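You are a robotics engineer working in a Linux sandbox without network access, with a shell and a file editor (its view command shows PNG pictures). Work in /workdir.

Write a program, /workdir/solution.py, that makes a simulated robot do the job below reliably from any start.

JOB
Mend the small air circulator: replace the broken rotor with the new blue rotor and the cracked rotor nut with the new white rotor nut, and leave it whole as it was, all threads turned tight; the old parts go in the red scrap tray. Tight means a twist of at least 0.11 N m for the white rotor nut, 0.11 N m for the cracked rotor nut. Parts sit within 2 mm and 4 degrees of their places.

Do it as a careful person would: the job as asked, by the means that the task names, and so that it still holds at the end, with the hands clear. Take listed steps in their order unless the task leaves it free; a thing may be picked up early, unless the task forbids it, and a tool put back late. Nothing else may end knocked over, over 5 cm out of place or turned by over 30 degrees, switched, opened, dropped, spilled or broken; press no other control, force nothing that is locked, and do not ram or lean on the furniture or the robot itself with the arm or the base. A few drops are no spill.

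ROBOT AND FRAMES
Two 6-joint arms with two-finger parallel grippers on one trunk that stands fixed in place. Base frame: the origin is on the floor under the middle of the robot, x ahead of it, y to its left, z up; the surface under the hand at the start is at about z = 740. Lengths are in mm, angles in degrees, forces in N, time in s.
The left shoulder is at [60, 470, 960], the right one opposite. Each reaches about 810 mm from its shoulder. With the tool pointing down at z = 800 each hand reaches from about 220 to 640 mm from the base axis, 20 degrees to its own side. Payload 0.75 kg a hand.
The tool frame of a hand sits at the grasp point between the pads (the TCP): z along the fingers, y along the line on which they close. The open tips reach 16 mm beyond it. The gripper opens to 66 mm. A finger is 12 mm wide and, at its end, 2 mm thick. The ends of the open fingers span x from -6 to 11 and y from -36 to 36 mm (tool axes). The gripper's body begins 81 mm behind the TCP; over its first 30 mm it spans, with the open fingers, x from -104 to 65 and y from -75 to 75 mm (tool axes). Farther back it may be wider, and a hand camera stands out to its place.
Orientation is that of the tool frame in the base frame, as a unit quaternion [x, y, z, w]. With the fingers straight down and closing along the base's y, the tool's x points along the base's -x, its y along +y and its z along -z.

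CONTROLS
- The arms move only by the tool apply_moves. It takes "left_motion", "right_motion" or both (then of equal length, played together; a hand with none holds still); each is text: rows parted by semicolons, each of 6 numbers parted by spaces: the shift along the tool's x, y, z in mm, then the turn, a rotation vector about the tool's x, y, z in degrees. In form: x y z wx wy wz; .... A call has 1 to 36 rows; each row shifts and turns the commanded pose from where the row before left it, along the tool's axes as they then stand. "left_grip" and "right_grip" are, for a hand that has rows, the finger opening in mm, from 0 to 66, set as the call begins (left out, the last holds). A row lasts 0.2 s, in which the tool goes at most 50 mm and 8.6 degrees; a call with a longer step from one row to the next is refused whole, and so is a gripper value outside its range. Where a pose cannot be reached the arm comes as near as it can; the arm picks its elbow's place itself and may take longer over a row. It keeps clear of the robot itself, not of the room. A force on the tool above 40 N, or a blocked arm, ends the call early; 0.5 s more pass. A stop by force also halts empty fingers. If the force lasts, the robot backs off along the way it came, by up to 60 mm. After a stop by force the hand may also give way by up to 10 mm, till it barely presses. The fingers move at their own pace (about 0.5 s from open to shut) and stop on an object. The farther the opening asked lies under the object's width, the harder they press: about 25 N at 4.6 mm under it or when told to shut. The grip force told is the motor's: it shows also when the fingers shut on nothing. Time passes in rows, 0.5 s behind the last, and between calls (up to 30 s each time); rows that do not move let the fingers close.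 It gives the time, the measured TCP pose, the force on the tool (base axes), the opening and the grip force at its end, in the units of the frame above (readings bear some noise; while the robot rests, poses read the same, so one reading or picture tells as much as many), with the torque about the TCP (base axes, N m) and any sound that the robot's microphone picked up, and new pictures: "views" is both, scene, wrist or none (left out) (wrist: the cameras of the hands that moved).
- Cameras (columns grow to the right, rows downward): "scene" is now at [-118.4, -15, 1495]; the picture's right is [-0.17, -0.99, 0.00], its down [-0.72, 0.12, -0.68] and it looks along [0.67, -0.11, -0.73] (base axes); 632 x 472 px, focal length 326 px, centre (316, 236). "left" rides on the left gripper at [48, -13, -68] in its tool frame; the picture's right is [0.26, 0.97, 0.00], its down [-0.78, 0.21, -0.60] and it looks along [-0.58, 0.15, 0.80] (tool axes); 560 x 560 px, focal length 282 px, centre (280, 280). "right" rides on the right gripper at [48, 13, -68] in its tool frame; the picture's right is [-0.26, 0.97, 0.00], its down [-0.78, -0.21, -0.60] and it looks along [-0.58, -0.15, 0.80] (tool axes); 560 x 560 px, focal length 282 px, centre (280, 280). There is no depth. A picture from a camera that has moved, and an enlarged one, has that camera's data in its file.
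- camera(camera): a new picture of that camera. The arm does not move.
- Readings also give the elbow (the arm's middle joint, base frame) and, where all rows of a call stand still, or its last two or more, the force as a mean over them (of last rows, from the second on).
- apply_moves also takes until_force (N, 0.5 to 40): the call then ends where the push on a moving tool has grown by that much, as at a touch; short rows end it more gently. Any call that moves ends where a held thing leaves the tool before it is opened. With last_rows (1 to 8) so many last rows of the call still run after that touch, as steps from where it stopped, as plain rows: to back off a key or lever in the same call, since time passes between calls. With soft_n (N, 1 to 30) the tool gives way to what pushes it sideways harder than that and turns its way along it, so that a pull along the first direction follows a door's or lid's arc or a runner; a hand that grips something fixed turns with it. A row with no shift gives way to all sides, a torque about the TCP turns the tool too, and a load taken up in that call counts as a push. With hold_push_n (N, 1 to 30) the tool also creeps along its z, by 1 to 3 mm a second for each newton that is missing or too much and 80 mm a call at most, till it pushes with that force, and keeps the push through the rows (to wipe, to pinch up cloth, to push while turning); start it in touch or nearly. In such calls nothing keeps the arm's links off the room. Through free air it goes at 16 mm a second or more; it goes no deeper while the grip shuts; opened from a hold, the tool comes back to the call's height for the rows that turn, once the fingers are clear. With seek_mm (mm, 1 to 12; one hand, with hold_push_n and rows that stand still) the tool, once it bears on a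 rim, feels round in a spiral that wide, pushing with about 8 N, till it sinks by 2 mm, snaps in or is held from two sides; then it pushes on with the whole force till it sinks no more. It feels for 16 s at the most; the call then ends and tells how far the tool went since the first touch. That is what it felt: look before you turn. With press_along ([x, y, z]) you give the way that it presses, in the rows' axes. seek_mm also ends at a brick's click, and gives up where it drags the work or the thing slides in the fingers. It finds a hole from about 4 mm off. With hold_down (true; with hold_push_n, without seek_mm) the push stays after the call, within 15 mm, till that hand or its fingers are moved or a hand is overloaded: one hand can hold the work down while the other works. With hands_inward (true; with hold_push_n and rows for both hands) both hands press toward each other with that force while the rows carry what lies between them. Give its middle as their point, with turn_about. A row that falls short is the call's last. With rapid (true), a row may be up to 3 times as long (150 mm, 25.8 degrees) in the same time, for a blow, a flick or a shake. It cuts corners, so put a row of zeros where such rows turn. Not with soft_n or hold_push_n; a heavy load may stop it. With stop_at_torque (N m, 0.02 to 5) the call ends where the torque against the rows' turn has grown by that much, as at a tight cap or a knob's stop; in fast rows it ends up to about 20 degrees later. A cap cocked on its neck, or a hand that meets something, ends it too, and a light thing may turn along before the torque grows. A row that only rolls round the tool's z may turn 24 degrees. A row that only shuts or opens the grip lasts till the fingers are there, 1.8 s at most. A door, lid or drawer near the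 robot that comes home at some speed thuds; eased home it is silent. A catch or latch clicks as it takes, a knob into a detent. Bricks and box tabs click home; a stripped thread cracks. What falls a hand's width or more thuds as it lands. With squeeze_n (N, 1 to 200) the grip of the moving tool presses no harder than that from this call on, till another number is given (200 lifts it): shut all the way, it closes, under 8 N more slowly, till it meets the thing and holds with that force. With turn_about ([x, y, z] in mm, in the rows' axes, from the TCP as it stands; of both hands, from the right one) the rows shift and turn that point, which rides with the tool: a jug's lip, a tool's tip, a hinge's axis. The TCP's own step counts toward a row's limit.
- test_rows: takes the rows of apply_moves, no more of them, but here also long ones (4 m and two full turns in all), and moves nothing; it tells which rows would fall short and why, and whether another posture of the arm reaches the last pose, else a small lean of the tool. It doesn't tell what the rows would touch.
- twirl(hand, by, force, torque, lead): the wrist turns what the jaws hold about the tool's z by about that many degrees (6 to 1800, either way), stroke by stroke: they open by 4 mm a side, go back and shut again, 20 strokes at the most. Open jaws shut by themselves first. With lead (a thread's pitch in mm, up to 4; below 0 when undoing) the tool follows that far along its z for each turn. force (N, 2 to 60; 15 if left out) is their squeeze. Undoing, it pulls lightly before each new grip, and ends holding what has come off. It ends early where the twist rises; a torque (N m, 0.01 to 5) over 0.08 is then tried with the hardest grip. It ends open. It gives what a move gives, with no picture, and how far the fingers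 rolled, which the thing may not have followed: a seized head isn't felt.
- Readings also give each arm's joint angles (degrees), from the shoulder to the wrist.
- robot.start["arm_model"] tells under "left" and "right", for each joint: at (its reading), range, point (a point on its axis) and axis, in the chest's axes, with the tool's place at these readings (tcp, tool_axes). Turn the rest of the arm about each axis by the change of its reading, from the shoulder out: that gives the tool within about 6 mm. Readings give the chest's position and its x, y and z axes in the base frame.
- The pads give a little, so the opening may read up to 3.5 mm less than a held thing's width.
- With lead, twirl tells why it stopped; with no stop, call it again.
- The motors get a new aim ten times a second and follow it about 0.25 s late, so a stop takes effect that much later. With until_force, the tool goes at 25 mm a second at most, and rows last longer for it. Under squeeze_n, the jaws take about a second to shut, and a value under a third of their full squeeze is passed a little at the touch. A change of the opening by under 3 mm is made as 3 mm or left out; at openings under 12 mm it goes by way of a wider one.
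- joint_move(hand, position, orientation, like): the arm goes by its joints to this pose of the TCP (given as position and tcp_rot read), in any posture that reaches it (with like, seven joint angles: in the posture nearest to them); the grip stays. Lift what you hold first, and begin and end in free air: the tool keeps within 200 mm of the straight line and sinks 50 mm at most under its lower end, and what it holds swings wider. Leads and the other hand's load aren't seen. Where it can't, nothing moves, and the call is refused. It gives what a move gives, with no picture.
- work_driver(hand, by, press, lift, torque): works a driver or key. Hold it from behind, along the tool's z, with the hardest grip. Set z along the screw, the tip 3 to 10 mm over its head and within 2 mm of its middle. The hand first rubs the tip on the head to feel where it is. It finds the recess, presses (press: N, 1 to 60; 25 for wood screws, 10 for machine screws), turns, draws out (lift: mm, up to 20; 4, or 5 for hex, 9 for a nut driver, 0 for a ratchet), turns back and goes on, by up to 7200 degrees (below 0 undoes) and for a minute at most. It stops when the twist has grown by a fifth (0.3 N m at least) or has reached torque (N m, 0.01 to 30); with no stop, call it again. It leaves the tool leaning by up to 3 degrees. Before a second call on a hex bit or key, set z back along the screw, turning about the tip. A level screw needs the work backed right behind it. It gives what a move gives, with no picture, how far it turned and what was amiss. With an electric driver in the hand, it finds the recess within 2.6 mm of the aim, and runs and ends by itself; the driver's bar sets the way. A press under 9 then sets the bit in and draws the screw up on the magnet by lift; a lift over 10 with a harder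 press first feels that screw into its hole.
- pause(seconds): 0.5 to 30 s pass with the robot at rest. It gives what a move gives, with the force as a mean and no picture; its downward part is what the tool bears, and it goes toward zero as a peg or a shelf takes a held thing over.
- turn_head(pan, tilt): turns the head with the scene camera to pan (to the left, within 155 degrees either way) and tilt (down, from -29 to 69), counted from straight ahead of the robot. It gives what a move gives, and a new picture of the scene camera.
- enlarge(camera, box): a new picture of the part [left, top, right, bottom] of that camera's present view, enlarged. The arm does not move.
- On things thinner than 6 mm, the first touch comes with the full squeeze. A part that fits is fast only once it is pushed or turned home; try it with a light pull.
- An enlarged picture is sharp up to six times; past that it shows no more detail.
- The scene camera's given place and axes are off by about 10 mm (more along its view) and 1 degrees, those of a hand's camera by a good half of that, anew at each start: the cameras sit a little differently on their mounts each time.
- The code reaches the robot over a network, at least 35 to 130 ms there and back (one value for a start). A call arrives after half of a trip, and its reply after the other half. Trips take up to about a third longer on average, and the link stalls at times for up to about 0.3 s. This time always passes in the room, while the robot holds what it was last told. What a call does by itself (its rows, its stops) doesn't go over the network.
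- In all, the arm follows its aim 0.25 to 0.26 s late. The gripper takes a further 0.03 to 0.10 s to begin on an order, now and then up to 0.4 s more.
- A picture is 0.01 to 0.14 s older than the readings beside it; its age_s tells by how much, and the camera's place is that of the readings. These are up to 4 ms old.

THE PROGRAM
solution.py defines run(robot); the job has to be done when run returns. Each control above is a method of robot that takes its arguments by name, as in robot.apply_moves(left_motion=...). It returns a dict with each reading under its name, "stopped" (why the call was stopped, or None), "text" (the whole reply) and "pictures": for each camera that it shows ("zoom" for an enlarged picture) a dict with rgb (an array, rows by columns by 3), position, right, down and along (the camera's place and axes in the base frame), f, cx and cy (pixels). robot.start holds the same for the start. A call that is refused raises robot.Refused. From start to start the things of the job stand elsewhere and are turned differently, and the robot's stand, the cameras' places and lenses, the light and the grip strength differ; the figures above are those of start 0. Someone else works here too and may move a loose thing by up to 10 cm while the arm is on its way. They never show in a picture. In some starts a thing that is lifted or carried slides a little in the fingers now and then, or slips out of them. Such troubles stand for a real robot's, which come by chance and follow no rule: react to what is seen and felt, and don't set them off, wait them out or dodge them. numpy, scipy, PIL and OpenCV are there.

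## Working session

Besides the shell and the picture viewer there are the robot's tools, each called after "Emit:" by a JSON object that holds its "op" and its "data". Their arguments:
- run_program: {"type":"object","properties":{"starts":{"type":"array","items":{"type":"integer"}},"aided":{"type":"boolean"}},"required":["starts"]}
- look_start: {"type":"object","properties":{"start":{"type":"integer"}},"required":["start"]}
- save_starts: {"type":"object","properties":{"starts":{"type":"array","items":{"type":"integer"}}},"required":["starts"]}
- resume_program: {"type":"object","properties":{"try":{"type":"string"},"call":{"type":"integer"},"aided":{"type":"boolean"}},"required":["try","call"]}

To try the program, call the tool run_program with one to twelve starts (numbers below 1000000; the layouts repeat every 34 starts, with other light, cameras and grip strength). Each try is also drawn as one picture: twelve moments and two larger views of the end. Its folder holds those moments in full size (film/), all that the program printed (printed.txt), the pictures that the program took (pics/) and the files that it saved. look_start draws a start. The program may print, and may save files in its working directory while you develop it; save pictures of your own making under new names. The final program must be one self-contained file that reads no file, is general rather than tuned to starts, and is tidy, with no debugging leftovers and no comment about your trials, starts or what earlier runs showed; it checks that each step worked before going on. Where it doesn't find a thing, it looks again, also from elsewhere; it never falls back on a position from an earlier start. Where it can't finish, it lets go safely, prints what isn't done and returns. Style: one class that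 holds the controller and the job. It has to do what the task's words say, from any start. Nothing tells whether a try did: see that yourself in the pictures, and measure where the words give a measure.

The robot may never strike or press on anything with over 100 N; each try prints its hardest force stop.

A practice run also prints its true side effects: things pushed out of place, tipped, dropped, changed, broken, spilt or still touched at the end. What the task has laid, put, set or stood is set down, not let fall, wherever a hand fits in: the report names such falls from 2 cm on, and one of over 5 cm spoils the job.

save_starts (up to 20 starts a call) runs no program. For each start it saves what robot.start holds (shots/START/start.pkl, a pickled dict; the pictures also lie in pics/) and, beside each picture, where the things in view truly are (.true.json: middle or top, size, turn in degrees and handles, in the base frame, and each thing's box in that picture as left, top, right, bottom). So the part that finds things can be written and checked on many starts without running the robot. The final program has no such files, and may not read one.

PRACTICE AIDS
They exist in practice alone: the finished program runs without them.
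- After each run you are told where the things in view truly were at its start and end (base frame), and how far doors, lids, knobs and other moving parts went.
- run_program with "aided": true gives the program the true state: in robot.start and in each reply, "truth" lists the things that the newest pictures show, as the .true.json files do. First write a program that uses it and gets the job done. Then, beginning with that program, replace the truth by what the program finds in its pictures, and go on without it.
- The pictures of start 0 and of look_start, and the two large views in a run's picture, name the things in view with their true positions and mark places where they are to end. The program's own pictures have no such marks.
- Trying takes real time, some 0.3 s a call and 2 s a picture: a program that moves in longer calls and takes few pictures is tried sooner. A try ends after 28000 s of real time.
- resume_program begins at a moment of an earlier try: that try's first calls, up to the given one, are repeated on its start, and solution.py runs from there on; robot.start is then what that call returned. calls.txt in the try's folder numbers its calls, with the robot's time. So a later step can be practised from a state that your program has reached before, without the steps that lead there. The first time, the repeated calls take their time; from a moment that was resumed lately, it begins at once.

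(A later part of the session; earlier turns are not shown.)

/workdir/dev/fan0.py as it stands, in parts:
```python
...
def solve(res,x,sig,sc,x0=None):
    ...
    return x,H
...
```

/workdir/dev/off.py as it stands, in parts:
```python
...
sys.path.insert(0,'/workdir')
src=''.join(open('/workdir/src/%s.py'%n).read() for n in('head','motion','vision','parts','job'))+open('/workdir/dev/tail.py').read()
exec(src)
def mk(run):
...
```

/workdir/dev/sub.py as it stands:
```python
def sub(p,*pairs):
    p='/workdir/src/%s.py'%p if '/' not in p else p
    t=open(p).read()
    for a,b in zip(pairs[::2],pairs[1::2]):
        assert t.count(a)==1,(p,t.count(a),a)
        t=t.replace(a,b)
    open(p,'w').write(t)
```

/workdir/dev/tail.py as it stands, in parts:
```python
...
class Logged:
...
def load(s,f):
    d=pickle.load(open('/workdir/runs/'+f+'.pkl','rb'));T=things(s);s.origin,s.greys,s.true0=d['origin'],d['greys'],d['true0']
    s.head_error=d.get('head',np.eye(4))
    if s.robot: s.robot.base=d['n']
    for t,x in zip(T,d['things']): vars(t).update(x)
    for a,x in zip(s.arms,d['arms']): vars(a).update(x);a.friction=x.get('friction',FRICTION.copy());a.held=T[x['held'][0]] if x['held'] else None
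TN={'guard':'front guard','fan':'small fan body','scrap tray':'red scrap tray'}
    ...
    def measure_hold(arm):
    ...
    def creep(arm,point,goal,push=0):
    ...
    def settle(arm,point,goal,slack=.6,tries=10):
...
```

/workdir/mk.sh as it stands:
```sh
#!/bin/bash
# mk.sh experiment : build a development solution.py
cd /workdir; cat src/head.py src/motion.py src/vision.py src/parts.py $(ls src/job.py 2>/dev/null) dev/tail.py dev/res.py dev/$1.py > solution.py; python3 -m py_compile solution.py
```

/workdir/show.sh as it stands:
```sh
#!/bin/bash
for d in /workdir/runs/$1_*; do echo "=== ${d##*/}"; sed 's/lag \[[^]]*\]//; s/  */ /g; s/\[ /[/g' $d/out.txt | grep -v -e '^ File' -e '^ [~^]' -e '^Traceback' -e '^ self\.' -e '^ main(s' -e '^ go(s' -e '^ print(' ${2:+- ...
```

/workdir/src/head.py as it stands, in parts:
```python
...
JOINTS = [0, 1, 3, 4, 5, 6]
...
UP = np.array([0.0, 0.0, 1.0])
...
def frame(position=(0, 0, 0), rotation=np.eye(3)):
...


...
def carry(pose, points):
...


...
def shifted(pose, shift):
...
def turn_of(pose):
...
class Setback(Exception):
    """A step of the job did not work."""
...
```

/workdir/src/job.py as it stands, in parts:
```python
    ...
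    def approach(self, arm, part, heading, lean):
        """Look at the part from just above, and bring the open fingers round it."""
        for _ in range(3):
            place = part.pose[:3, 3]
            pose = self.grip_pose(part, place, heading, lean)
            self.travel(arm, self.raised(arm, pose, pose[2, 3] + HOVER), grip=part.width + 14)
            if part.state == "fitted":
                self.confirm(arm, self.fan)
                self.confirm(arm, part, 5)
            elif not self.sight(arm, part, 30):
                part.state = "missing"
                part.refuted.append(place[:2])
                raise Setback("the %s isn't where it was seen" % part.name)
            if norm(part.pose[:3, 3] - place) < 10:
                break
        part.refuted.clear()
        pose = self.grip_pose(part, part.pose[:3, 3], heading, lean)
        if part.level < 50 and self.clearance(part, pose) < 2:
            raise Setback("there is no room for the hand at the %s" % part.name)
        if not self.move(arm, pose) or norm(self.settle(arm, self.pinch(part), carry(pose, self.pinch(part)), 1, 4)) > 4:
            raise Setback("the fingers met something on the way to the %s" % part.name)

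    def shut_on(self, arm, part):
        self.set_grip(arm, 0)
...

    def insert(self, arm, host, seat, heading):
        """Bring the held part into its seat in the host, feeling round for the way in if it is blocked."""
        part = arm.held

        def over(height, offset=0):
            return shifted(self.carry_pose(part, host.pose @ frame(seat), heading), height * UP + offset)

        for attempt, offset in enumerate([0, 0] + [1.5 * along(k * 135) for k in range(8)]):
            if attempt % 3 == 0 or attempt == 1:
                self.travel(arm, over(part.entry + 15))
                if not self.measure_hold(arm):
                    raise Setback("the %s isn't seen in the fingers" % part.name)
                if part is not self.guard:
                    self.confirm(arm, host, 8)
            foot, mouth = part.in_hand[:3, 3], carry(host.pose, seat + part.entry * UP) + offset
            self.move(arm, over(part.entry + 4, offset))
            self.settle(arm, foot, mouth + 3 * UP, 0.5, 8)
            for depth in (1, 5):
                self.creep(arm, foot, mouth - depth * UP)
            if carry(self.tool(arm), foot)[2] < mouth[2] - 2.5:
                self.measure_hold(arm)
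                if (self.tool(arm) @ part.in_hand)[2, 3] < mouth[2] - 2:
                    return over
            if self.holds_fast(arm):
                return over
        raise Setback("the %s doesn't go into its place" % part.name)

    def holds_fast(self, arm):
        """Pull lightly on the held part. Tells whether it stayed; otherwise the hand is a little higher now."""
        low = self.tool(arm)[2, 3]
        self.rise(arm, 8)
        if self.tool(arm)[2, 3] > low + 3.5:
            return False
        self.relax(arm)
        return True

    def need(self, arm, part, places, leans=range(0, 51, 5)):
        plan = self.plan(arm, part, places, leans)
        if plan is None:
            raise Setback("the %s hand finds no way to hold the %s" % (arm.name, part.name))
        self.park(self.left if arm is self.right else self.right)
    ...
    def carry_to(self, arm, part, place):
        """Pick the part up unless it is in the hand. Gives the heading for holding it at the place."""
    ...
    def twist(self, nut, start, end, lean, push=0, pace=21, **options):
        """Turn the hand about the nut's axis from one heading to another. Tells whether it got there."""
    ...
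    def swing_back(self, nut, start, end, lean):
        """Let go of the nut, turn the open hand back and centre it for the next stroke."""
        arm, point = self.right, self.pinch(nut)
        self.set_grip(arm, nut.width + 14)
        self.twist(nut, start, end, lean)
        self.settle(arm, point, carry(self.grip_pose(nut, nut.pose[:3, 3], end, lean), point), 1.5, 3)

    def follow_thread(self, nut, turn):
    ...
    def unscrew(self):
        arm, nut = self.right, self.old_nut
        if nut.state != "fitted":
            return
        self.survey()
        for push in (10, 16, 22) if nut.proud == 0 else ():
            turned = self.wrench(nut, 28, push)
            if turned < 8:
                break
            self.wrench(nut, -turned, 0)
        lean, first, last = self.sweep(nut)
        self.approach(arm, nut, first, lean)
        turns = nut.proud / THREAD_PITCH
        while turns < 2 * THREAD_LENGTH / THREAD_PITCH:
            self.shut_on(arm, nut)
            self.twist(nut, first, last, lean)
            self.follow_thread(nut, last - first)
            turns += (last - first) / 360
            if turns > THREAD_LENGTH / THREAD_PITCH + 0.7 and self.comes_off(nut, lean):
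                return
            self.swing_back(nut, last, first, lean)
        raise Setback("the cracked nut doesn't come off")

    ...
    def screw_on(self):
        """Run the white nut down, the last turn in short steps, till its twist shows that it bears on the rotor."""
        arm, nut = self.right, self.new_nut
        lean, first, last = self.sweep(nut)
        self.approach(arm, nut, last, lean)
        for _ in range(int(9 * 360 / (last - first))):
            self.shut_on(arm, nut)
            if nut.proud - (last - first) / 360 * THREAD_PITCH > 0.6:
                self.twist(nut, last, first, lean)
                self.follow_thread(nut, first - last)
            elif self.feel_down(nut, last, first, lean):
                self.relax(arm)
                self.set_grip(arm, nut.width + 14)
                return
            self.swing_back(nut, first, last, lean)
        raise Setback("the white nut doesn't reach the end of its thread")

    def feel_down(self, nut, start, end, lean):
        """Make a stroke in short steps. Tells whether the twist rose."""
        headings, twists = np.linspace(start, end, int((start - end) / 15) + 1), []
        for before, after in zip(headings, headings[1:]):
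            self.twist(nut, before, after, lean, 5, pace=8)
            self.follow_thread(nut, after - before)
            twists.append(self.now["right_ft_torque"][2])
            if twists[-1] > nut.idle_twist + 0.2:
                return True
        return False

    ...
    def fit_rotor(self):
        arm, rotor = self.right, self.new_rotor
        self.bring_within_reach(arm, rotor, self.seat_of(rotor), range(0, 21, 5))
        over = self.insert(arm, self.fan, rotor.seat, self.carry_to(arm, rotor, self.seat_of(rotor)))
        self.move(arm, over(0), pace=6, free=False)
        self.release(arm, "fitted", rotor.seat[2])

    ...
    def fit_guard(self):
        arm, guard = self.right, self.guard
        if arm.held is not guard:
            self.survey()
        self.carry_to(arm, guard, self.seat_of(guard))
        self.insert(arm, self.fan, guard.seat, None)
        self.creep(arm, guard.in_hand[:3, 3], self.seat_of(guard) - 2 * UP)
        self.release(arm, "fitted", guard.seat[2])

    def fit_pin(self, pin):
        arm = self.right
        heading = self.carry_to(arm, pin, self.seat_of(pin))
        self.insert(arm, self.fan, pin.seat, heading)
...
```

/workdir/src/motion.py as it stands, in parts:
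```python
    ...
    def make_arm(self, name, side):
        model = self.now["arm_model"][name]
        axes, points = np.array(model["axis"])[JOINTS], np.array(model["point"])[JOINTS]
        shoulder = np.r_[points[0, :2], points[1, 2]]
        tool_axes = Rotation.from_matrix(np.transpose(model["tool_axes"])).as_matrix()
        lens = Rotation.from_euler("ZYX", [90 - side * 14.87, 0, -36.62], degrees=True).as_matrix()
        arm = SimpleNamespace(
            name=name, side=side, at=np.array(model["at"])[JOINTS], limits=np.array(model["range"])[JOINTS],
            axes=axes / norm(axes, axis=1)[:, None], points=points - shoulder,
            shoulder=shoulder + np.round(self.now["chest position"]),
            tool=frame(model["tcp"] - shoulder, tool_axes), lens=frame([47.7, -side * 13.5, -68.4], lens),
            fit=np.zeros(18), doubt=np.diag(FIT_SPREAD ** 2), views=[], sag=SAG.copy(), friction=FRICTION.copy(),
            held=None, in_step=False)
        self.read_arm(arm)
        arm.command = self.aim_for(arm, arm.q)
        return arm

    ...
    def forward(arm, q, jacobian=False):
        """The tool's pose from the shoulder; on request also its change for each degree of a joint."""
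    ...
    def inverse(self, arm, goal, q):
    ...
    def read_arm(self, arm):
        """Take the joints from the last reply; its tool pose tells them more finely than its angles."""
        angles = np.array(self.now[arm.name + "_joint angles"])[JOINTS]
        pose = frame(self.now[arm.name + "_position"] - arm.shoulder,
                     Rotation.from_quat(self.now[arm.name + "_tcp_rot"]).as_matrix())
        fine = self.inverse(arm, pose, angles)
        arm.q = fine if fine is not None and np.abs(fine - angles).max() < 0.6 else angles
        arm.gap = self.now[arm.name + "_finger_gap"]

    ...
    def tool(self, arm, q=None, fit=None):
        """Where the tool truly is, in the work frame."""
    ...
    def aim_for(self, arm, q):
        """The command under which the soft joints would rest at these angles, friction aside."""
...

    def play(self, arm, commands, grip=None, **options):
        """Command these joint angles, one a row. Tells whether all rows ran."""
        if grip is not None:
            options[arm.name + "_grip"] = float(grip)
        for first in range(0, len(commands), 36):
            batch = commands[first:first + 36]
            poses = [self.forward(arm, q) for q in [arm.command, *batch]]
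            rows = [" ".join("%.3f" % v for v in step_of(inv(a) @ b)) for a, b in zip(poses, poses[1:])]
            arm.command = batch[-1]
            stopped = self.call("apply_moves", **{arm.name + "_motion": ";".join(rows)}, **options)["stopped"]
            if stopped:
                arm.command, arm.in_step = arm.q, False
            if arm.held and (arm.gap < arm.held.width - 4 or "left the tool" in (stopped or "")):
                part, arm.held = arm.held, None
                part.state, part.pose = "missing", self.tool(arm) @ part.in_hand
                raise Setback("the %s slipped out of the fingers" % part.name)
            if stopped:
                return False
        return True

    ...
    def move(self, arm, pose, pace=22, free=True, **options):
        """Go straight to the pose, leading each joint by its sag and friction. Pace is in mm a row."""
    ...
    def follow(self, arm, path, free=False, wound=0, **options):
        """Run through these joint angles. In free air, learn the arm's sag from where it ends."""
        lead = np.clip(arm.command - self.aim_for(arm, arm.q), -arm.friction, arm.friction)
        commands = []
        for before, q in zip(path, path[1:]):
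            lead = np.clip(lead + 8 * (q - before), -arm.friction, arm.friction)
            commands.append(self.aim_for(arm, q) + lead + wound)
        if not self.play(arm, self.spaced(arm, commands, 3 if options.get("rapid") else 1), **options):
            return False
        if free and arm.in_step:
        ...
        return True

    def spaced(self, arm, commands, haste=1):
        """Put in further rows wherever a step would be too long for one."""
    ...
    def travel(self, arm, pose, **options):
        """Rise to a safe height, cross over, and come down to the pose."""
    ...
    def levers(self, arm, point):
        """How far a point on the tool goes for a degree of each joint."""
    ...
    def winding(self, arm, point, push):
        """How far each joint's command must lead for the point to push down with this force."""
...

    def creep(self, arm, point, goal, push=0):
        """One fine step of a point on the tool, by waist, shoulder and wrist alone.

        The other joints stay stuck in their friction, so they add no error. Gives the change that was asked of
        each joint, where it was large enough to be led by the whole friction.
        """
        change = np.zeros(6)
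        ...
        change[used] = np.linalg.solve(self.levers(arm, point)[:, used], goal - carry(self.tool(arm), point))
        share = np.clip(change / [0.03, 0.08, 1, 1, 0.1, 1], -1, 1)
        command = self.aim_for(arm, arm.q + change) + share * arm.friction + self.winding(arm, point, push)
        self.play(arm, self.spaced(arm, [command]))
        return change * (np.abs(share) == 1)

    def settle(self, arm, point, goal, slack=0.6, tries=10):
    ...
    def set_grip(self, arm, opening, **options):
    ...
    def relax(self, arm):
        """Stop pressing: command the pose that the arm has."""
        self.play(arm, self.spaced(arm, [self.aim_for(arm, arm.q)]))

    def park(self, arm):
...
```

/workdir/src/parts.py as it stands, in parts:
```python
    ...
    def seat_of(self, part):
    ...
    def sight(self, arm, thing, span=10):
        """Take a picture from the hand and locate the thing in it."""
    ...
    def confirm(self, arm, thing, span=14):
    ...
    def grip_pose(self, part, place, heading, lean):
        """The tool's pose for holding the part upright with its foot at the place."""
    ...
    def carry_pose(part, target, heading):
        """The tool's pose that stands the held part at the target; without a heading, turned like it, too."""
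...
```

```bash
cd /workdir && ./show.sh 044 'settle\|loc fan' 330 | head -90
```

```text
=== 044_start5
resumed 041_start5/s08.pkl 0.30403257353539614
 352 approach right white rotor nut hd 77 lean 0
 356 loc white rotor nut h47 s0.70 o0 [-167.1 -65. 0.4] y0.0 t0.0 T [-167, -65, 0] y234 t0
 shut 361 pt [-167.3 -64.6 10. ] F [1.9 0.4 -0.2] Mz 0.00 gap 23.5
 366 hold white rotor nut h26 s0.76 o1 d [-0. -0.1 -0. ] [-1.1 -0.1 0.8] [-0.6 3.5 124.7] y-38.1 t0.6 T [-1, 3, 125] y196 t1
before [0. 0. 0.] 4 4 370 pt [-0.4 2.1 113.7] F [0. -0.7 -0.3] Mz -0.03 gap 23.5
 STOP 371 apply_moves stopped in row 1 (right hand): it sank and bears again, or is held from two sides; the commanded pose is now t
t: 604.8
left_position: [327.1, 459.7, 993.2]
left_tcp_rot: [-0.015, 1.0, -0.022, 0.013]
left_wrist_force: [0.6, 0.1, 0.6]
left_mean force: [-1.97, -0.7, -1.57]
left_ft_torque: [0.03, 0.04, 0.01]
left_finger_gap: 45.2
left_finger_force: 0.1
left_joint angles: [0.3, -16.7, 0.0, 120.5, 2.7, 74.8, 1.4]
left_elbow: [31.0, 469.9, 1264.0]
right_position: [468.8, -135.5, 874.0]
right_tcp_rot: [-0.328, 0.944, -0.031, 0.012]

after 12.899999999999977 371 pt [-1.9 0.9 105.9] F [-1.8 -1.5 2.6] Mz -0.03 gap 23.5 white rotor nut [-2, 1, 106] y196 t0 | fan [-2, 1, 0] y2 t0
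rose 373 pt [3.6 5.7 122.9] F [-0.6 0.7 -3.1] Mz -0.03 gap 23.5 white rotor nut [3, 5, 123] y196 t2 | fan [0, 2, 0] y2 t0
 379 hold white rotor nut h28 s0.78 o2 d [0. 0.8 0. ] [0.9 -0. 2.9] [-4.4 3.4 121.7] y-37.5 t0.2 T [-4, 4, 121] y197 t2
before [-1.4 1.4 0. ] 4 4 384 pt [-0.1 5.2 111.7] F [-4.2 -3.9 -0.8] Mz 0.03 gap 23.5
 STOP 385 apply_moves stopped in row 1 (right hand): it sank and bears again, or is held from two sides; the commanded pose is now t
t: 632.2
left_position: [327.0, 459.6, 993.2]
left_tcp_rot: [-0.015, 1.0, -0.022, 0.013]
left_wrist_force: [-0.3, -0.9, -0.7]
left_mean force: [1.24, -0.11, 0.93]
left_ft_torque: [0.03, -0.05, 0.04]
left_finger_gap: 45.2
left_finger_force: 0.0
left_joint angles: [0.3, -16.7, 0.0, 120.5, 2.7, 74.8, 1.4]
left_elbow: [31.0, 469.9, 1264.0]
right_position: [470.8, -133.8, 877.6]
right_tcp_rot: [-0.333, 0.943, -0.027, 0.01
after 16.700000000000045 385 pt [-0.3 2.2 106.6] F [-1.9 -1. 1.3] Mz 0.00 gap 23.8 white rotor nut [0, 3, 106] y201 t0 | fan [0, 3, 0] y1 t0
rose 387 pt [5.2 7. 129.2] F [4. 3.3 -1.6] Mz 0.05 gap 23.6 white rotor nut [5, 7, 128] y201 t2 | fan [0, 2, 0] y1 t0
 393 hold white rotor nut h34 s0.81 o0 d [0. 0.9 -0. ] [0.7 0.1 -1. ] [1.1 1.1 126.5] y-37.6 t0.6 T [2, 2, 125] y201 t0
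before [-0. -2. 0.] 4 4 398 pt [-0.5 -0.6 110.4] F [-1.9 -2.4 -1. ] Mz 0.05 gap 23.6
 STOP 399 apply_moves stopped in row 1 (right hand): the force on the tool passed its limit at 40 N (the readings are from after the
['the right tool went since the first touch: [-1.4, -0.8, -3.2]']
after 3.3999999999999773 399 pt [0.3 0.7 107.3] F [1. 0.4 3.7] Mz 0.03 gap 23.8 white rotor nut [1, 1, 106] y190 t0 | fan [1, 1, 0] y2 t0
rose 401 pt [5.6 4.6 129.8] F [0.2 -0.4 -3.2] Mz 0.01 gap 23.8 white rotor nut [7, 5, 128] y190 t2 | fan [2, 0, 0] y2 t0
 407 hold white rotor nut h32 s0.76 o0 d [0.1 0.1 -0. ] [-0.5 -0.1 0.1] [1.7 2.2 123.5] y-37.9 t0.3 T [2, 3, 121] y190 t1
before [1.4 1.4 0. ] 4 4 412 pt [3.7 1.6 114.4] F [-4.2 -4.2 -1. ] Mz 0.05 gap 23.8
 STOP 413 apply_moves stopped in row 1 (right hand): it sank and bears again, or is held from two sides; the commanded pose is now t
['the right tool went since the first touch: [-1.9, 11.2, -6.0]']
after 15.0 413 pt [6.9 16.7 104.5] F [-1.3 -1.7 -0.5] Mz 0.00 gap 23.6 white rotor nut [7, 17, 97] y197 t26 | fan [1, 0, 0] y2 t0
rose 415 pt [9.6 19.2 121. ] F [-0.1 0. -2.5] Mz -0.01 gap 23.6 white rotor nut [9, 19, 114] y196 t25 | fan [1, 0, 0] y2 t0
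 421 hold white rotor nut h26 s0.63 o1 d [0. 0.5 -0. ] [1.4 -0. 1.4] [-1.1 0.9 125.4] y-37.8 t0.3 T [0, 2, 119] y197 t28
before [-3. 0. 0.] 4 4 426 pt [-3.1 -0.5 112.7] F [-1.5 -0.6 0.3] Mz 0.02 gap 23.6
['the right tool went since the first touch: [-0.3, -2.1, -0.8]']
after 18.399999999999977 427 pt [2.7 0.7 105.7] F [-1.7 1.5 7.7] Mz 0.00 gap 23.5 white rotor nut [3, 2, 102] y197 t21 | fan [1, 0, 0] y2 t0
rose 429 pt [5.1 -5.2 109.2] F [-0.9 -0.3 -2.5] Mz 0.02 gap 23.5 white rotor nut [7, -4, 105] y197 t22 | fan [1, 0, 0] y2 t0
 435 hold white rotor nut h33 s0.77 o0 d [-0. -0.8 0. ] [-0.9 0.1 -0.7] [4. -1. 125.8] y-37.4 t0.6 T [5, 0, 120] y197 t23
before [2.1 -2.1 0. ] 2 4 438 pt [2.9 -1.5 112.5] F [-2. -2.4 -0.6] Mz -0.03 gap 23.5
['the right tool went since the first touch: [4.6, -0.6, -0.9]']
after 18.899999999999977 439 pt [11.9 0.8 106.6] F [-4.6 -5.8 4.2] Mz 0.09 gap 23.5 white rotor nut [12, 2, 101] y197 t23 | fan [1, 0, 0] y1 t0
rose 441 pt [12.2 6.6 116.1] F [-0.1 -1.3 -2.2] Mz 0.05 gap 23.5 white rotor nut [13, 7, 111] y197 t23 | fan [1, 0, 0] y1 t0
 446 hold white rotor nut h28 s0.74 o0 d [-0. -0.2 -0. ] [-0.5 -0. 0.7] [1. 2.3 118.8] y-37.6 t0.4 T [1, 3, 114] y198 t25
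before [0. 2. 0.] 8 4 451 pt [0.4 1.5 113.9] F [-2.9 -2.6 -1.5] Mz 0.02 gap 23.5
['the right tool went since the first touch: [4.2, 6.8, -6.1]']
after 18.399999999999977 452 pt [10.5 12.5 99.6] F [7.1 6.5 10.8] Mz 0.04 gap 23.6 white rotor nut [10, 12, 94] y200 t34 | fan [1, 0, 0] y1 t0
rose 454 pt [7.7 10.7 101.7] F [0.9 0.8 -1.3] Mz 0.04 gap 23.6 white rotor nut [7, 10, 96] y200 t35 | fan [1, 0, 0] y1 t0
 460 hold white rotor nut h29 s0.62 o1 d [-0. -0.5 0. ] [-0.3 0.3 1.5] [-0. -1.3 120.7] y-37.8 t0.3 T [0, -2, 116] y200 t38
before [-1.4 -1.4 0. ] 4 2 465 pt [-1. -2. 113.2] F [-4.2 -4.2 -1.8] Mz 0.02 gap 23.6
['the right tool went since the first touch: [0.4, 0.2, -3.1]']
after 18.199999999999932 466 pt [5.1 2.5 102.6] F [6.6 6.3 8.3] Mz -0.07 gap 23.5 white rotor nut [5, 2, 99] y200 t36 | fan [1, -1, 0] y1 t0
rose 468 pt [3.3 1.5 108.7] F [-0.4 0.3 -3.1] Mz 0.02 gap 23.5 white rotor nut [3, 1, 105] y201 t37 | fan [1, -1, 0] y1 t0
real time 369 cpu 2
```

```bash
cd /workdir && cat > /tmp/n.py <<'EOF'
exec(open('/workdir/dev/off.py').read())
np.set_printoptions(precision=2,suppress=True,linewidth=200)
s,L=mk('041_start12');arm=s.right
D=[]
for i,(n,k,r,_) in enumerate(L):
    if 'right_position' not in r: continue
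    s.now=r;s.read_arm(arm);a=np.array(r['right_joint angles'])[JOINTS]
    D.append(arm.q-a)
    if 278<=i<=286 or 327<=i<=336: print(i,a,arm.q-a,r['right_position'],r['right_tcp_rot'])
D=np.array(D);print(D.mean(0),D.std(0))
EOF
python3 /tmp/n.py
```

```text
278 [26.1 24.  90.   3.  47.4  0. ] [-0.06 -0.02  0.05  0.06  0.04 -0.06] [518.3, -237.3, 898.5] [-0.208, 0.964, 0.058, 0.152]
279 [26.  24.3 90.   3.1 47.7  0. ] [ 0.01 -0.03  0.04 -0.07 -0.06  0.06] [517.6, -238.0, 895.7] [-0.207, 0.965, 0.057, 0.148]
280 [25.9 24.3 90.   3.2 47.5  0. ] [ 0.05 -0.   -0.11 -0.05  0.13  0.04] [518.5, -237.9, 896.4] [-0.206, 0.965, 0.058, 0.149]
281 [25.9 24.3 90.   3.2 47.9  0.1] [ 0.   -0.03 -0.06  0.03  0.04 -0.  ] [517.4, -238.6, 896.0] [-0.205, 0.966, 0.058, 0.146]
282 [25.9 24.3 90.   3.2 47.7  0.1] [ 0.05 -0.04 -0.08 -0.05  0.05  0.09] [518.0, -238.1, 896.4] [-0.205, 0.966, 0.058, 0.148]
283 [25.9 24.3 90.   3.2 47.4  0.1] [ 0.06 -0.   -0.12 -0.11  0.12  0.1 ] [518.9, -237.8, 896.6] [-0.205, 0.965, 0.058, 0.15]
284 [25.9 24.3 90.   3.2 47.4  0.1] [ 0.05  0.01 -0.15 -0.11  0.13  0.09] [519.0, -237.8, 896.6] [-0.205, 0.965, 0.058, 0.15]
285 [25.9 24.3 90.   3.2 47.4  0.1] [ 0.05  0.01 -0.15 -0.11  0.13  0.09] [519.0, -237.8, 896.6] [-0.205, 0.965, 0.058, 0.15]
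286 [25.9 24.3 90.   3.2 47.4  0.1] [ 0.05  0.01 -0.15 -0.11  0.13  0.09] [519.0, -237.8, 896.6] [-0.205, 0.965, 0.058, 0.15]
327 [26.  40.4 60.7  2.7 82.1  0.5] [ 0.02 -0.03  0.05  0.07 -0.05 -0.06] [525.9, -231.9, 892.9] [-0.217, 0.976, 0.017, -0.032]
328 [25.9 41.1 60.7  3.  82.3  0.5] [ 0.05  0.01  0.01 -0.01 -0.07  0.04] [524.6, -232.4, 886.4] [-0.215, 0.976, 0.017, -0.04]
329 [25.9 41.2 60.7  3.1 82.2  0.5] [-0.04  0.03 -0.08  0.   -0.02  0.05] [525.2, -232.6, 885.8] [-0.214, 0.976, 0.018, -0.04]
330 [25.6 41.2 60.7  3.3 82.2  0.5] [ 0.03 -0.01  0.04  0.05 -0.03 -0.01] [525.4, -233.9, 885.6] [-0.212, 0.976, 0.02, -0.041]
331 [25.6 41.2 60.5  3.3 82.4  0.5] [ 0.04  0.08 -0.11  0.07  0.14  0.01] [525.5, -233.7, 886.6] [-0.212, 0.976, 0.02, -0.042]
332 [25.6 41.2 60.3  3.5 82.7  0.5] [ 0.05  0.03 -0.05 -0.02  0.01  0.02] [525.4, -233.2, 887.8] [-0.212, 0.976, 0.021, -0.042]
333 [25.6 41.2 60.3  3.5 82.5  0.5] [ 0.01 -0.07  0.1   0.04 -0.09 -0.04] [525.9, -233.1, 887.9] [-0.212, 0.976, 0.022, -0.04]
334 [25.6 41.5 60.3  3.5 82.3  0.5] [ 0.04 -0.01 -0.12 -0.04  0.1   0.11] [526.4, -232.9, 885.7] [-0.211, 0.976, 0.021, -0.041]
335 [25.6 41.5 59.7  3.5 83.2  0.5] [-0.02  0.02 -0.09  0.02  0.08 -0.03] [526.1, -233.4, 888.4] [-0.212, 0.976, 0.021, -0.044]
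336 [25.6 42.  59.4  3.5 83.5  0.6] [-0.01 -0.1   0.11  0.02 -0.03 -0.01] [525.4, -233.6, 885.5] [-0.211, 0.976, 0.02, -0.048]
[ 0.   -0.   -0.01 -0.01  0.   -0.01] [0.04 0.05 0.09 0.06 0.08 0.07]
```

```bash
cd /workdir && cat > /tmp/e.py <<'EOF'
exec(open('/workdir/dev/sub.py').read())
sub('motion','''        """Take the joints from the last reply; its tool pose tells them more finely than its angles."""
        angles = np.array(self.now[arm.name + "_joint angles"])[JOINTS]
        pose = frame(self.now[arm.name + "_position"] - arm.shoulder,
                     Rotation.from_quat(self.now[arm.name + "_tcp_rot"]).as_matrix())
        fine = self.inverse(arm, pose, angles)
        arm.q = fine if fine is not None and np.abs(fine - angles).max() < 0.6 else angles
''','''        """Take the joints from the last reply; the tool's position refines their rounded readings."""
        angles = np.array(self.now[arm.name + "_joint angles"])[JOINTS]
        pose, jacobian = self.forward(arm, angles, True)
        miss = self.now[arm.name + "_position"] - arm.shoulder - pose[:3, 3]
        arm.q = angles + jacobian[:3].T @ np.linalg.solve(jacobian[:3] @ jacobian[:3].T + 3 * np.eye(3), miss)
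''','''            held=None, in_step=False)''','''            wound=0, held=None, in_step=False)''',
'''                arm.command, arm.in_step = arm.q, False
''','''                arm.command, arm.wound, arm.in_step = arm.q, 0, False
''','''        lead = np.clip(arm.command - self.aim_for(arm, arm.q), -arm.friction, arm.friction)
        commands = []
''','''        lead = np.clip(arm.command - arm.wound - self.aim_for(arm, arm.q), -arm.friction, arm.friction)
        commands, arm.wound = [], wound
''','''    def play(self''','''    def at_ease(self, arm):
        """The command that neither presses nor moves a joint; the present one where that is near enough."""
        present, neutral = arm.command - arm.wound, self.aim_for(arm, arm.q)
        return np.where(np.abs(present - neutral) < [0.08, 0.15, 0.25, 0.4, 0.15, 0.4], present, neutral)

    def play(self''','''    def creep(self, arm, point, goal, push=0):''','''    def creep(self, arm, point, goal, push=0):''',
'''        command = self.aim_for(arm, arm.q + change) + share * arm.friction + self.winding(arm, point, push)
        self.play(arm, self.spaced(arm, [command]))
''','''        command = np.where(np.abs(share) == 1, self.aim_for(arm, arm.q + change) + share * arm.friction, self.at_ease(arm))
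        arm.wound = self.winding(arm, point, push)
        self.play(arm, self.spaced(arm, [command + arm.wound]))
''','''        share = np.clip(change / [0.03, 0.08, 1, 1, 0.1, 1], -1, 1)
        command = np.where(np.abs(share) == 1, self.aim_for(arm, arm.q + change) + share * arm.friction, self.at_ease(arm))
''','''        change *= np.abs(change) > [0.025, 0.06, 1, 1, 0.08, 1]
        command = np.where(change, self.aim_for(arm, arm.q + change) + np.sign(change) * arm.friction, self.at_ease(arm))
''','''        return change * (np.abs(share) == 1)
''','''        return change
''','''Gives the change that was asked of
        each joint, where it was large enough to be led by the whole friction.
''','''Gives the change asked of each joint.
''','''        self.play(arm, self.spaced(arm, [self.aim_for(arm, arm.q)]))
''','''        command, arm.wound = self.at_ease(arm), 0
        self.play(arm, self.spaced(arm, [command]))
''')
t=open('/workdir/src/job.py').read()
a=t.index('    def insert(');b=t.index('    def holds_fast')
t=t[:a]+'''    def insert(self, arm, host, seat, heading):
        """Bring the held part into its seat in the host. Where it is blocked, tap on the likeliest untried place."""
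        part = arm.held
        self.travel(arm, shifted(self.carry_pose(part, host.pose @ frame(seat), heading), (part.entry + 15) * UP))
        if not self.measure_hold(arm):
            raise Setback("the %s isn't seen in the fingers" % part.name)
        if part is not self.guard:
            self.confirm(arm, host, 8)
        foot, mouth = part.in_hand[:3, 3], carry(host.pose, seat + part.entry * UP)
        self.move(arm, shifted(self.carry_pose(part, host.pose @ frame(seat), heading), (part.entry + 5) * UP))
        slant = self.levers(arm, foot)[:, 1] / self.levers(arm, foot)[2, 1]
        places = np.array([[x, y, 0] for x in range(-12, 13) for y in range(-12, 13)]) / 3
        odds, drift = np.exp(-norm(places, axis=1) ** 2 / 3.5), np.zeros(3)
        for _ in range(9):
            offset = places[(np.exp(-norm(places[:, None] - places, axis=2) ** 4) @ odds).argmax()]
            self.settle(arm, foot, mouth + offset - drift + 3.5 * slant, 0.5, 6)
            aimed = mouth + offset - drift
            self.creep(arm, foot, aimed - slant)
            landed = (carry(self.tool(arm), foot) - mouth) * [1, 1, 0]
            self.creep(arm, foot, mouth + landed - 5 * UP)
            if carry(self.tool(arm), foot)[2] < mouth[2] - 1.8 or self.holds_fast(arm):
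                return
            odds *= 1 - 0.85 * np.exp(-norm(places - landed, axis=1) ** 4)
            drift += 0.4 * np.clip(landed - offset, -1, 1)
        raise Setback("the %s doesn't go into its place" % part.name)

'''+t[b:]
open('/workdir/src/job.py','w').write(t)
sub('job','''        over = self.insert(arm, self.fan, rotor.seat, self.carry_to(arm, rotor, self.seat_of(rotor)))
        self.move(arm, over(0), pace=6, free=False)
''','''        heading = self.carry_to(arm, rotor, self.seat_of(rotor))
        self.insert(arm, self.fan, rotor.seat, heading)
        self.move(arm, self.carry_pose(rotor, frame(self.seat_of(rotor)), heading), pace=6, free=False)
''','''            raise Setback("the fingers met something on the way to the %s" % part.name)
''','''            raise Setback("the fingers met something on the way to the %s" % part.name)
        self.relax(arm)
''','''        self.set_grip(arm, nut.width + 14)
        self.twist(nut, start, end, lean)
        self.settle(arm, point, carry(self.grip_pose(nut, nut.pose[:3, 3], end, lean), point), 1.5, 3)
''','''        self.relax(arm)
        self.set_grip(arm, nut.width + 14)
        self.twist(nut, start, end, lean)
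        self.sight(arm, self.fan, 6)
        self.settle(arm, point, carry(self.grip_pose(nut, nut.pose[:3, 3], end, lean), point), 0.8, 4)
        self.relax(arm)
''','''            self.twist(nut, first, last, lean)
            self.follow_thread(nut, last - first)
''','''            self.twist(nut, first, last, lean, 8)
            self.follow_thread(nut, last - first)
''','''                self.twist(nut, last, first, lean)
''','''                self.twist(nut, last, first, lean, 10)
''','''lean, 5, pace=8)''','''lean, 10, pace=8)''',
'''        self.creep(arm, guard.in_hand[:3, 3], self.seat_of(guard) - 2 * UP)
''','''        self.creep(arm, guard.in_hand[:3, 3], self.seat_of(guard) - 2 * UP)
        if abs(turn_of(self.fan.pose)) > 4:
            guard.pose, self.fan.pose = self.tool(arm) @ guard.in_hand, frame(self.fan.pose[:3, 3])
            self.twist(guard, turn_of(guard.pose), 0, guard.lean, 2, pace=4)
            self.relax(arm)
''')
t=open('/workdir/dev/tail.py').read()
t=t.replace("a.friction=x.get(","a.wound=x.get('wound',0);a.friction=x.get(")
open('/workdir/dev/tail.py','w').write(t)
EOF
python3 /tmp/e.py; cat > /tmp/n.py <<'EOF'
exec(open('/workdir/dev/off.py').read())
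np.set_printoptions(precision=3,suppress=True,linewidth=200)
for run in('041_start12','041_start5'):
  s,L=mk(run)
  for arm in s.arms:
    D=[]
    for i,(n,k,r,_) in enumerate(L):
        if 'right_position' not in r: continue
        s.now=r;s.read_arm(arm);a=np.array(r[arm.name+'_joint angles'])[JOINTS]
        D.append(np.r_[arm.q-a,r[arm.name+'_position']-arm.shoulder-s.forward(arm,a)[:3,3]])
    D=np.array(D);print(D.mean(0),D.std(0))
EOF
python3 /tmp/n.py; ./mk.sh y1
```

```text
[-0.012  0.042 -0.001 -0.009 -0.033  0.     0.178  0.09  -0.209] [0.017 0.027 0.027 0.012 0.017 0.    0.166 0.137 0.252]
[ 0.001 -0.005 -0.004 -0.    -0.001  0.     0.006  0.025  0.057] [0.028 0.028 0.023 0.012 0.022 0.    0.225 0.27  0.292]
[-0.005 -0.007  0.029 -0.005  0.023  0.    -0.244  0.052 -0.111] [0.018 0.025 0.027 0.011 0.023 0.    0.217 0.14  0.221]
[ 0.001 -0.003  0.     0.     0.002 -0.    -0.007 -0.001  0.029] [0.028 0.028 0.025 0.011 0.024 0.    0.251 0.258 0.294]
```

Emit:
{"op": "resume_program", "data": {"try": "runs/041_start5", "call": 352, "aided": true}}

```text
start 5: the program ran to its end; ended at 1105 s after 438 calls; force stops 0; side effects: none; picture: runs/045_start5/film.png
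truly, at the start (base frame, mm): blue rotor middle [520.0, 39.0, 763.0], turned -90.0 degrees; front guard middle [470.0, -135.0, 864.0], turned -90.0 degrees; white rotor nut middle [303.0, -200.0, 758.0], turned 144.0 degrees; guard pin middle [470.0, -43.0, 854.0], turned -90.0 degrees; guard pin middle [470.0, -227.0, 854.0], turned -90.0 degrees; broken rotor middle [463.0, -138.0, 835.0], turned -90.0 degrees; cracked rotor nut middle [470.0, -135.0, 858.0], turned -90.0 degrees; red scrap tray top [450.0, 219.0, 753.0], turned -90.0 degrees; small fan body middle [470.0, -135.0, 804.0], turned -90.0 degrees; red scrap tray middle [450.0, 219.0, 760.0], turned -90.0 degrees; fan parts board middle [450.0, -70.0, 750.0], turned -90.0 degrees
truly, at the end (base frame, mm): blue rotor middle [461.0, -139.0, 835.0], turned -131.0 degrees; front guard middle [449.0, -556.0, 761.0], turned -92.0 degrees; white rotor nut middle [463.0, -137.0, 858.0], turned 104.0 degrees; broken rotor middle [475.0, 208.0, 767.0], turned -36.0 degrees; cracked rotor nut middle [373.0, 215.0, 762.0], turned -70.0 degrees; red scrap tray top [450.0, 219.0, 753.0], turned -90.0 degrees; small fan body middle [463.0, -137.0, 804.0], turned -91.0 degrees; fan parts board middle [450.0, -70.0, 750.0], turned -90.0 degrees; small air circulator leaflet middle [751.0, -91.0, 873.0], turned -91.0 degrees; red scrap tray middle [450.0, 219.0, 760.0], turned -90.0 degrees
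```

```bash
cd /workdir && ./show.sh 045 '' 170 | sed 's/white rotor nut/wn/' | head -130
```

```text
=== 045_start5
resumed 041_start5/s08.pkl 0.24575808622859663
## 8 setting the white nut on the shaft
 352 approach right wn hd 77 lean 0
 356 loc wn h45 s0.67 o0 [-167.2 -64.9 0.5] y0.0 t0.1 T [-167, -65, 0] y234 t0
 shut 363 pt [-167.9 -64.8 11.5] F [0.7 0.9 0.7] Mz 0.02 gap 23.5
 368 hold wn h27 s0.77 o1 d [0.1 0.6 -0. ] [0.5 -0.2 1.9] [-2.7 -0.1 124.2] y-37.8 t0.5 T [-2, 1, 123] y196 t1
 369 loc fan h84 s0.87 o0 [-2.6 0.5 -0.2] y1.9 t0.1 T [-2, 1, 0] y2 t0
 settle [0.1 -0.2 1.8] 1 [-0.2 0.4 0.9] fr [32 55 55 10 7 25]
 372 creep [-2.8 0.5 108.8] 0 err [1. 0. 1.2] Fz 0.6
 373 creep [-1.8 0.6 104.8] 0 err [-0.7 -0.1 2.2] Fz 4.7
 tw 374 -40 p0.0 [0.3 0.4 12.8] Mz 0.09 j6 0.35 wn [-2, 1, 106] y157 t0 | fan [-2, 1, 0] y2 t0
== dump s09 call 379 t 601.0
## 9 tightening the white nut
 381 loc fan h111 s0.87 o0 [-6.1 -1.9 -0.1] y0.7 t0.0 T [-6, -2, 0] y1 t0
 381 approach right wn hd 174 lean 0
 384 loc fan h112 s0.86 o0 [-6.8 -2.6 -0.2] y0.6 t0.0 T [-6, -2, 0] y1 t0
 385 loc wn h53 s0.79 o1 [-5.8 -2.7 106.9] y0.6 t0.0 T [-6, -2, 106] y156 t0
 shut 392 pt [-6.9 -2.1 118.8] F [-0.3 -0.4 -0.2] Mz 0.00 gap 23.8
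 tw 393 -270 p6.0 [-0.2 0.2 10.7] Mz 0.04 j6 0.62 wn [-6, -2, 105] y245 t0 | fan [-6, -2, 0] y1 t0
 398 loc fan h53 s0.76 o1 [-5.8 -1.2 -0.4] y0.6 t0.1 T [-6, -2, 0] y1 t0
 settle [-0.6 -1.7 0.6] 4 [-0.5 -0.5 -1.9] [-0.1 -1. -2. ] fr [29 55 55 10 15 25]
 shut 404 pt [-5.5 -1.8 112.7] F [1.9 1.8 0.1] Mz -0.08 gap 23.5
 tw 405 -270 p5.2 [-0.6 -0.2 7. ] Mz 0.04 j6 0.51 wn [-6, -2, 105] y-25 t0 | fan [-6, -2, 0] y0 t0
 410 loc fan h51 s0.76 o1 [-6.3 -2.1 -0.3] y0.6 t0.2 T [-6, -2, 0] y0 t0
 settle [1.6 0. -2.4] 4 [0.1 -0.7 -2.7] [0.3 -0.2 -2. ] fr [29 55 55 10 8 25]
 shut 416 pt [-6.4 -2. 110.9] F [3.3 3.1 -0.6] Mz 0.02 gap 23.4
 tw 417 -270 p4.5 [0. -0.1 6. ] Mz 0.1 j6 0.77 wn [-6, -2, 104] y65 t0 | fan [-6, -2, 0] y0 t0
 422 loc fan h50 s0.77 o1 [-6.3 -2.4 -0.2] y0.6 t0.2 T [-6, -2, 0] y0 t0
 settle [1.5 1. -2.9] 2 [1.1 0.6 0.3] [0.2 -0. 0.1] fr [29 55 55 10 25 25]
 shut 426 pt [-6.2 -2.1 113.7] F [1.9 1.4 -0.4] Mz 0.08 gap 23.6
 tw 427 -270 p3.7 [-0.4 -0.2 9.3] Mz 0.08 j6 0.65 wn [-6, -2, 103] y155 t0 | fan [-6, -2, 0] y0 t0
 432 loc fan h52 s0.79 o1 [-6.7 -2.3 -0.1] y0.6 t0.2 T [-6, -2, 0] y0 t0
 settle [-0.4 -0.2 -1. ] 0 fr [29 55 55 10 25 25]
 shut 434 pt [-6.8 -2.2 111.9] F [2.2 2.1 0.6] Mz 0.09 gap 23.6
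 tw 435 -270 p3.0 [0.1 -0.7 8.1] Mz 0.08 j6 0.58 wn [-6, -2, 102] y244 t0 | fan [-6, -2, 0] y0 t0
 440 loc fan h50 s0.77 o1 [-6.6 -2.6 -0.2] y0.6 t0.2 T [-6, -2, 0] y0 t0
 settle [0.4 0.6 -0.9] 0 fr [29 55 55 10 25 25]
 shut 442 pt [-6.6 -2.4 111.2] F [4. 3.7 1.7] Mz 0.00 gap 23.6
 tw 443 -270 p2.2 [0.1 -0.1 8.3] Mz 0.1 j6 0.56 wn [-6, -2, 102] y-26 t0 | fan [-6, -2, 0] y0 t0
 448 loc fan h54 s0.82 o1 [-5.8 -2.3 -0.3] y0.6 t0.2 T [-6, -2, 0] y0 t0
 settle [-0.4 -0.2 -1. ] 0 fr [29 55 55 10 25 25]
 shut 450 pt [-6.7 -2.2 110.1] F [1.9 2.3 1.5] Mz 0.09 gap 23.5
 tw 451 -270 p1.5 [-0.7 -0.4 8.3] Mz 0.1 j6 0.62 wn [-6, -2, 101] y64 t0 | fan [-6, -2, 0] y0 t0
 456 loc fan h50 s0.77 o1 [-6.5 -2.6 -0.2] y0.6 t0.2 T [-6, -2, 0] y0 t0
 settle [0.1 0.4 -1.2] 0 fr [29 55 55 10 25 25]
 shut 458 pt [-7.1 -2.4 108.2] F [5.8 4.8 -0.5] Mz 0.07 gap 23.3
 tw 459 -15 p0.7 [-0.8 0.3 7.6] Mz 0.11 j6 0.38 wn [-6, -3, 101] y48 t0 | fan [-6, -3, 0] y0 t0
 tw 461 -15 p0.7 [-0.8 0.4 7.6] Mz 0.1 j6 0.48 wn [-6, -3, 101] y33 t0 | fan [-6, -3, 0] y0 t0
 tw 463 -15 p0.7 [-0.6 0.5 7.6] Mz 0.07 j6 0.48 wn [-6, -3, 101] y18 t0 | fan [-6, -3, 0] y0 t0
 tw 465 -15 p0.6 [-0.4 0.6 7.6] Mz 0.07 j6 0.28 wn [-6, -3, 101] y3 t0 | fan [-6, -3, 0] y0 t0
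 tw 467 -15 p0.6 [-0.5 0.8 7.7] Mz 0.09 j6 0.28 wn [-6, -3, 101] y-12 t0 | fan [-6, -3, 0] y0 t0
 tw 469 -15 p0.5 [-0.3 0.7 7.7] Mz 0.03 j6 0.38 wn [-7, -3, 101] y-27 t0 | fan [-7, -3, 0] y0 t0
 tw 471 -15 p0.5 [-0.1 0.7 7.7] Mz 0.09 j6 0.28 wn [-7, -3, 101] y-42 t0 | fan [-7, -3, 0] y0 t0
 tw 473 -15 p0.4 [0. 0.6 7.7] Mz 0.08 j6 0.37 wn [-7, -3, 101] y-57 t0 | fan [-7, -3, 0] y0 t0
 tw 475 -15 p0.4 [0.3 0.3 7.6] Mz 0.06 j6 0.17 wn [-7, -3, 101] y-72 t0 | fan [-7, -3, 0] y0 t0
 tw 477 -15 p0.4 [0.4 0.1 7.5] Mz 0.05 j6 0.36 wn [-7, -3, 100] y-87 t0 | fan [-7, -3, 0] y0 t0
 tw 479 -15 p0.3 [0.5 -0. 7.6] Mz 0.11 j6 0.55 wn [-7, -3, 100] y258 t0 | fan [-7, -3, 0] y0 t0
 tw 481 -15 p0.3 [0.5 -0.2 7.5] Mz 0.1 j6 0.55 wn [-7, -3, 100] y243 t0 | fan [-7, -3, 0] y0 t0
 tw 483 -15 p0.2 [0.3 -0.3 7.4] Mz 0.08 j6 0.24 wn [-7, -3, 100] y228 t0 | fan [-7, -3, 0] y0 t0
 tw 485 -15 p0.2 [0.3 -0.4 7.3] Mz 0.15 j6 0.64 wn [-7, -3, 100] y213 t0 | fan [-7, -3, 0] y0 t0
 tw 487 -15 p0.2 [0.1 -0.5 7.3] Mz 0.3 j6 1.04 wn [-7, -3, 100] y198 t0 | fan [-7, -3, 0] y0 t0
 493 loc fan h114 s0.86 o0 [-6.5 -2.2 -0.1] y0.2 t0.1 T [-7, -3, 0] y0 t0
 493 approach right wn hd 47 lean 0
 495 loc fan h96 s0.88 o0 [-6.6 -2.4 -0.1] y0.3 t0.0 T [-7, -3, 0] y0 t0
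 496 loc wn h47 s0.70 o0 [-6.6 -2.3 100.6] y0.3 t0.1 T [-7, -3, 100] y198 t0
 shut 500 pt [-6.2 -2.4 111.5] F [0.2 0.7 0.2] Mz -0.06 gap 23.8
 tw 501 -15 p0.1 [-0.2 -0.7 10.8] Mz 0.5 j6 1.14 wn [-7, -3, 100] y195 t0 | fan [-7, -3, 0] y0 t0
 507 loc fan h112 s0.85 o0 [-6.7 -2.4 -0.4] y0.1 t0.1 T [-7, -3, 0] y0 t0
 507 approach right wn hd 47 lean 0
 509 loc fan h96 s0.86 o0 [-6.6 -2.6 -0.2] y0.1 t0.0 T [-7, -3, 0] y0 t0
 510 loc wn h51 s0.76 o1 [-6.7 -3.3 100.6] y0.1 t0.1 T [-7, -3, 100] y195 t0
 shut 515 pt [-5.6 -2. 112.5] F [-1.1 -1. -0.2] Mz -0.06 gap 24.2
 tw 516 -15 p0.1 [0.9 0.8 11.8] Mz 0.55 j6 1.36 wn [-7, -3, 100] y195 t0 | fan [-7, -3, 0] y0 t0
 522 loc fan h111 s0.85 o0 [-6.6 -2.7 -0.2] y0.1 t0.1 T [-7, -3, 0] y0 t0
 522 approach right wn hd 47 lean 0
 524 loc fan h97 s0.89 o0 [-6.5 -2.6 -0.2] y0.2 t0.1 T [-7, -3, 0] y0 t0
 525 loc wn h54 s0.81 o1 [-6.6 -3.4 100.7] y0.2 t0.1 T [-7, -3, 100] y195 t0
 shut 530 pt [-6.6 -2.9 109.9] F [-3.7 -1.7 0.9] Mz -0.07 gap 24.1
 tw 531 -15 p0.1 [0.4 0.6 9.1] Mz 0.5 j6 1.47 wn [-7, -3, 100] y195 t0 | fan [-7, -3, 0] y0 t0
 537 loc fan h111 s0.85 o0 [-6.6 -2.7 -0.2] y0.0 t0.1 T [-7, -3, 0] y0 t0
 537 approach right wn hd 47 lean 0
 539 loc fan h99 s0.88 o0 [-7.2 -3.3 -0.4] y-0.0 t0.0 T [-7, -3, 0] y0 t0
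 540 loc wn h51 s0.77 o1 [-7.3 -4. 100.6] y-0.0 t0.1 T [-7, -3, 100] y195 t0
 shut 545 pt [-7.2 -3.1 110.9] F [-2.1 -1.5 -0.6] Mz -0.14 gap 24.0
 tw 546 -15 p0.1 [0.6 1.2 10.2] Mz 0.54 j6 1.46 wn [-7, -3, 100] y195 t0 | fan [-7, -3, 0] y0 t0
 552 loc fan h113 s0.85 o0 [-6.7 -2.8 -0.1] y0.0 t0.1 T [-7, -3, 0] y0 t0
 SETBACK 552 []
While tightening the white nut: the white nut doesn't get tight.
 554 loc fan h111 s0.84 o0 [-6.8 -2.8 -0.2] y0.1 t0.1 T [-7, -3, 0] y0 t0
 554 approach right wn hd 174 lean 0
 557 loc fan h110 s0.86 o0 [-6.9 -2.6 -0.3] y-0.0 t0.0 T [-7, -3, 0] y0 t0
 558 loc wn h56 s0.84 o2 [-5.7 -2.8 101.2] y-0.0 t0.0 T [-7, -3, 100] y195 t0
 shut 561 pt [-5.3 -2.9 110.9] F [2.6 2.7 1. ] Mz -0.05 gap 23.5
 tw 562 -15 p0.1 [1.8 -0.4 9.2] Mz 0.46 j6 1.57 wn [-7, -3, 100] y195 t0 | fan [-7, -3, 0] y0 t0
 569 loc fan h111 s0.87 o0 [-6.9 -2.4 -0.3] y0.1 t0.1 T [-7, -3, 0] y0 t0
 569 approach right wn hd 47 lean 0
 571 loc fan h94 s0.86 o0 [-6.6 -2.6 -0.1] y0.0 t0.0 T [-7, -3, 0] y0 t0
 572 loc wn h52 s0.79 o1 [-6.7 -3.2 100.7] y0.0 t0.1 T [-7, -3, 100] y195 t0
 shut 578 pt [-5.8 -2. 110.2] F [-1.4 -1. 0.8] Mz -0.12 gap 24.2
 tw 579 -15 p0.1 [1.4 1.2 9.4] Mz 0.55 j6 1.36 wn [-7, -3, 100] y194 t0 | fan [-7, -3, 0] y-1 t0
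 585 loc fan h113 s0.86 o0 [-6.5 -2. -0.1] y-0.9 t0.1 T [-7, -3, 0] y-1 t0
 585 approach right wn hd 47 lean 0
 587 loc fan h97 s0.87 o0 [-6.7 -2.4 -0.3] y-0.8 t0.0 T [-7, -3, 0] y-1 t0
 588 loc wn h54 s0.81 o1 [-6.8 -3.1 100.6] y-0.8 t0.1 T [-7, -3, 100] y194 t0
 shut 593 pt [-7.3 -3. 109.4] F [-2.4 -2. 0.2] Mz -0.14 gap 24.1
 tw 594 -15 p0.1 [-0.9 -0.1 8.7] Mz 0.46 j6 1.17 wn [-7, -2, 100] y194 t0 | fan [-7, -2, 0] y-1 t0
 600 loc fan h110 s0.86 o0 [-6.6 -2.1 -0.1] y-0.8 t0.0 T [-7, -2, 0] y-1 t0
 600 approach right wn hd 47 lean 0
 602 loc fan h96 s0.88 o0 [-6.7 -2.2 -0.2] y-1.0 t0.1 T [-7, -2, 0] y-1 t0
 603 loc wn h52 s0.78 o0 [-6.8 -2.8 100.5] y-1.0 t0.1 T [-7, -2, 100] y194 t0
 shut 607 pt [-6.2 -1.8 109.5] F [-2.2 -2.2 0.4] Mz -0.17 gap 24.4
 tw 608 -15 p0.1 [0.6 0.7 9. ] Mz 0.56 j6 1.28 wn [-7, -2, 100] y194 t0 | fan [-7, -2, 0] y-1 t0
 614 loc fan h112 s0.88 o0 [-7. -2.3 -0.3] y-0.8 t0.1 T [-7, -2, 0] y-1 t0
 614 approach right wn hd 47 lean 0
 616 loc fan h98 s0.90 o0 [-7.2 -2.4 -0.3] y-0.8 t0.0 T [-7, -2, 0] y-1 t0
 617 loc wn h52 s0.78 o0 [-7.2 -3.1 100.5] y-0.8 t0.1 T [-7, -2, 100] y194 t0
 shut 621 pt [-8.2 -3.7 109.8] F [-5.8 -4.9 0. ] Mz -0.08 gap 24.0
 tw 622 -15 p0.1 [-2.1 -0.6 9.1] Mz 0.44 j6 1.17 wn [-7, -2, 100] y193 t0 | fan [-7, -2, 0] y-2 t0
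 628 loc fan h111 s0.86 o0 [-6.6 -1.6 -0.3] y-1.7 t0.1 T [-7, -2, 0] y-2 t0
 SETBACK 628 []
While tightening the white nut: the white nut doesn't get tight.
 630 loc fan h109 s0.84 o0 [-6.6 -1.6 -0.2] y-1.7 t0.0 T [-7, -2, 0] y-2 t0
 630 approach right wn hd 175 lean 0
 633 loc fan h110 s0.84 o0 [-5.9 -1.2 -0.2] y-1.6 t0.1 T [-7, -2, 0] y-2 t0
 634 loc wn h53 s0.80 o2 [-4.8 -1.3 101.2] y-1.6 t0.0 T [-7, -2, 100] y193 t0
 shut 640 pt [-5.5 -1.9 110.1] F [-4.4 -3.5 0.1] Mz -0.04 gap 23.6
 tw 641 -15 p0.1 [-0.4 -0.8 8.3] Mz 0.51 j6 1.44 wn [-7, -2, 100] y193 t0 | fan [-7, -2, 0] y-2 t0
 648 loc fan h111 s0.85 o0 [-6.8 -1.5 -0.2] y-1.7 t0.1 T [-7, -2, 0] y-2 t0
 648 approach right wn hd 47 lean 0
```

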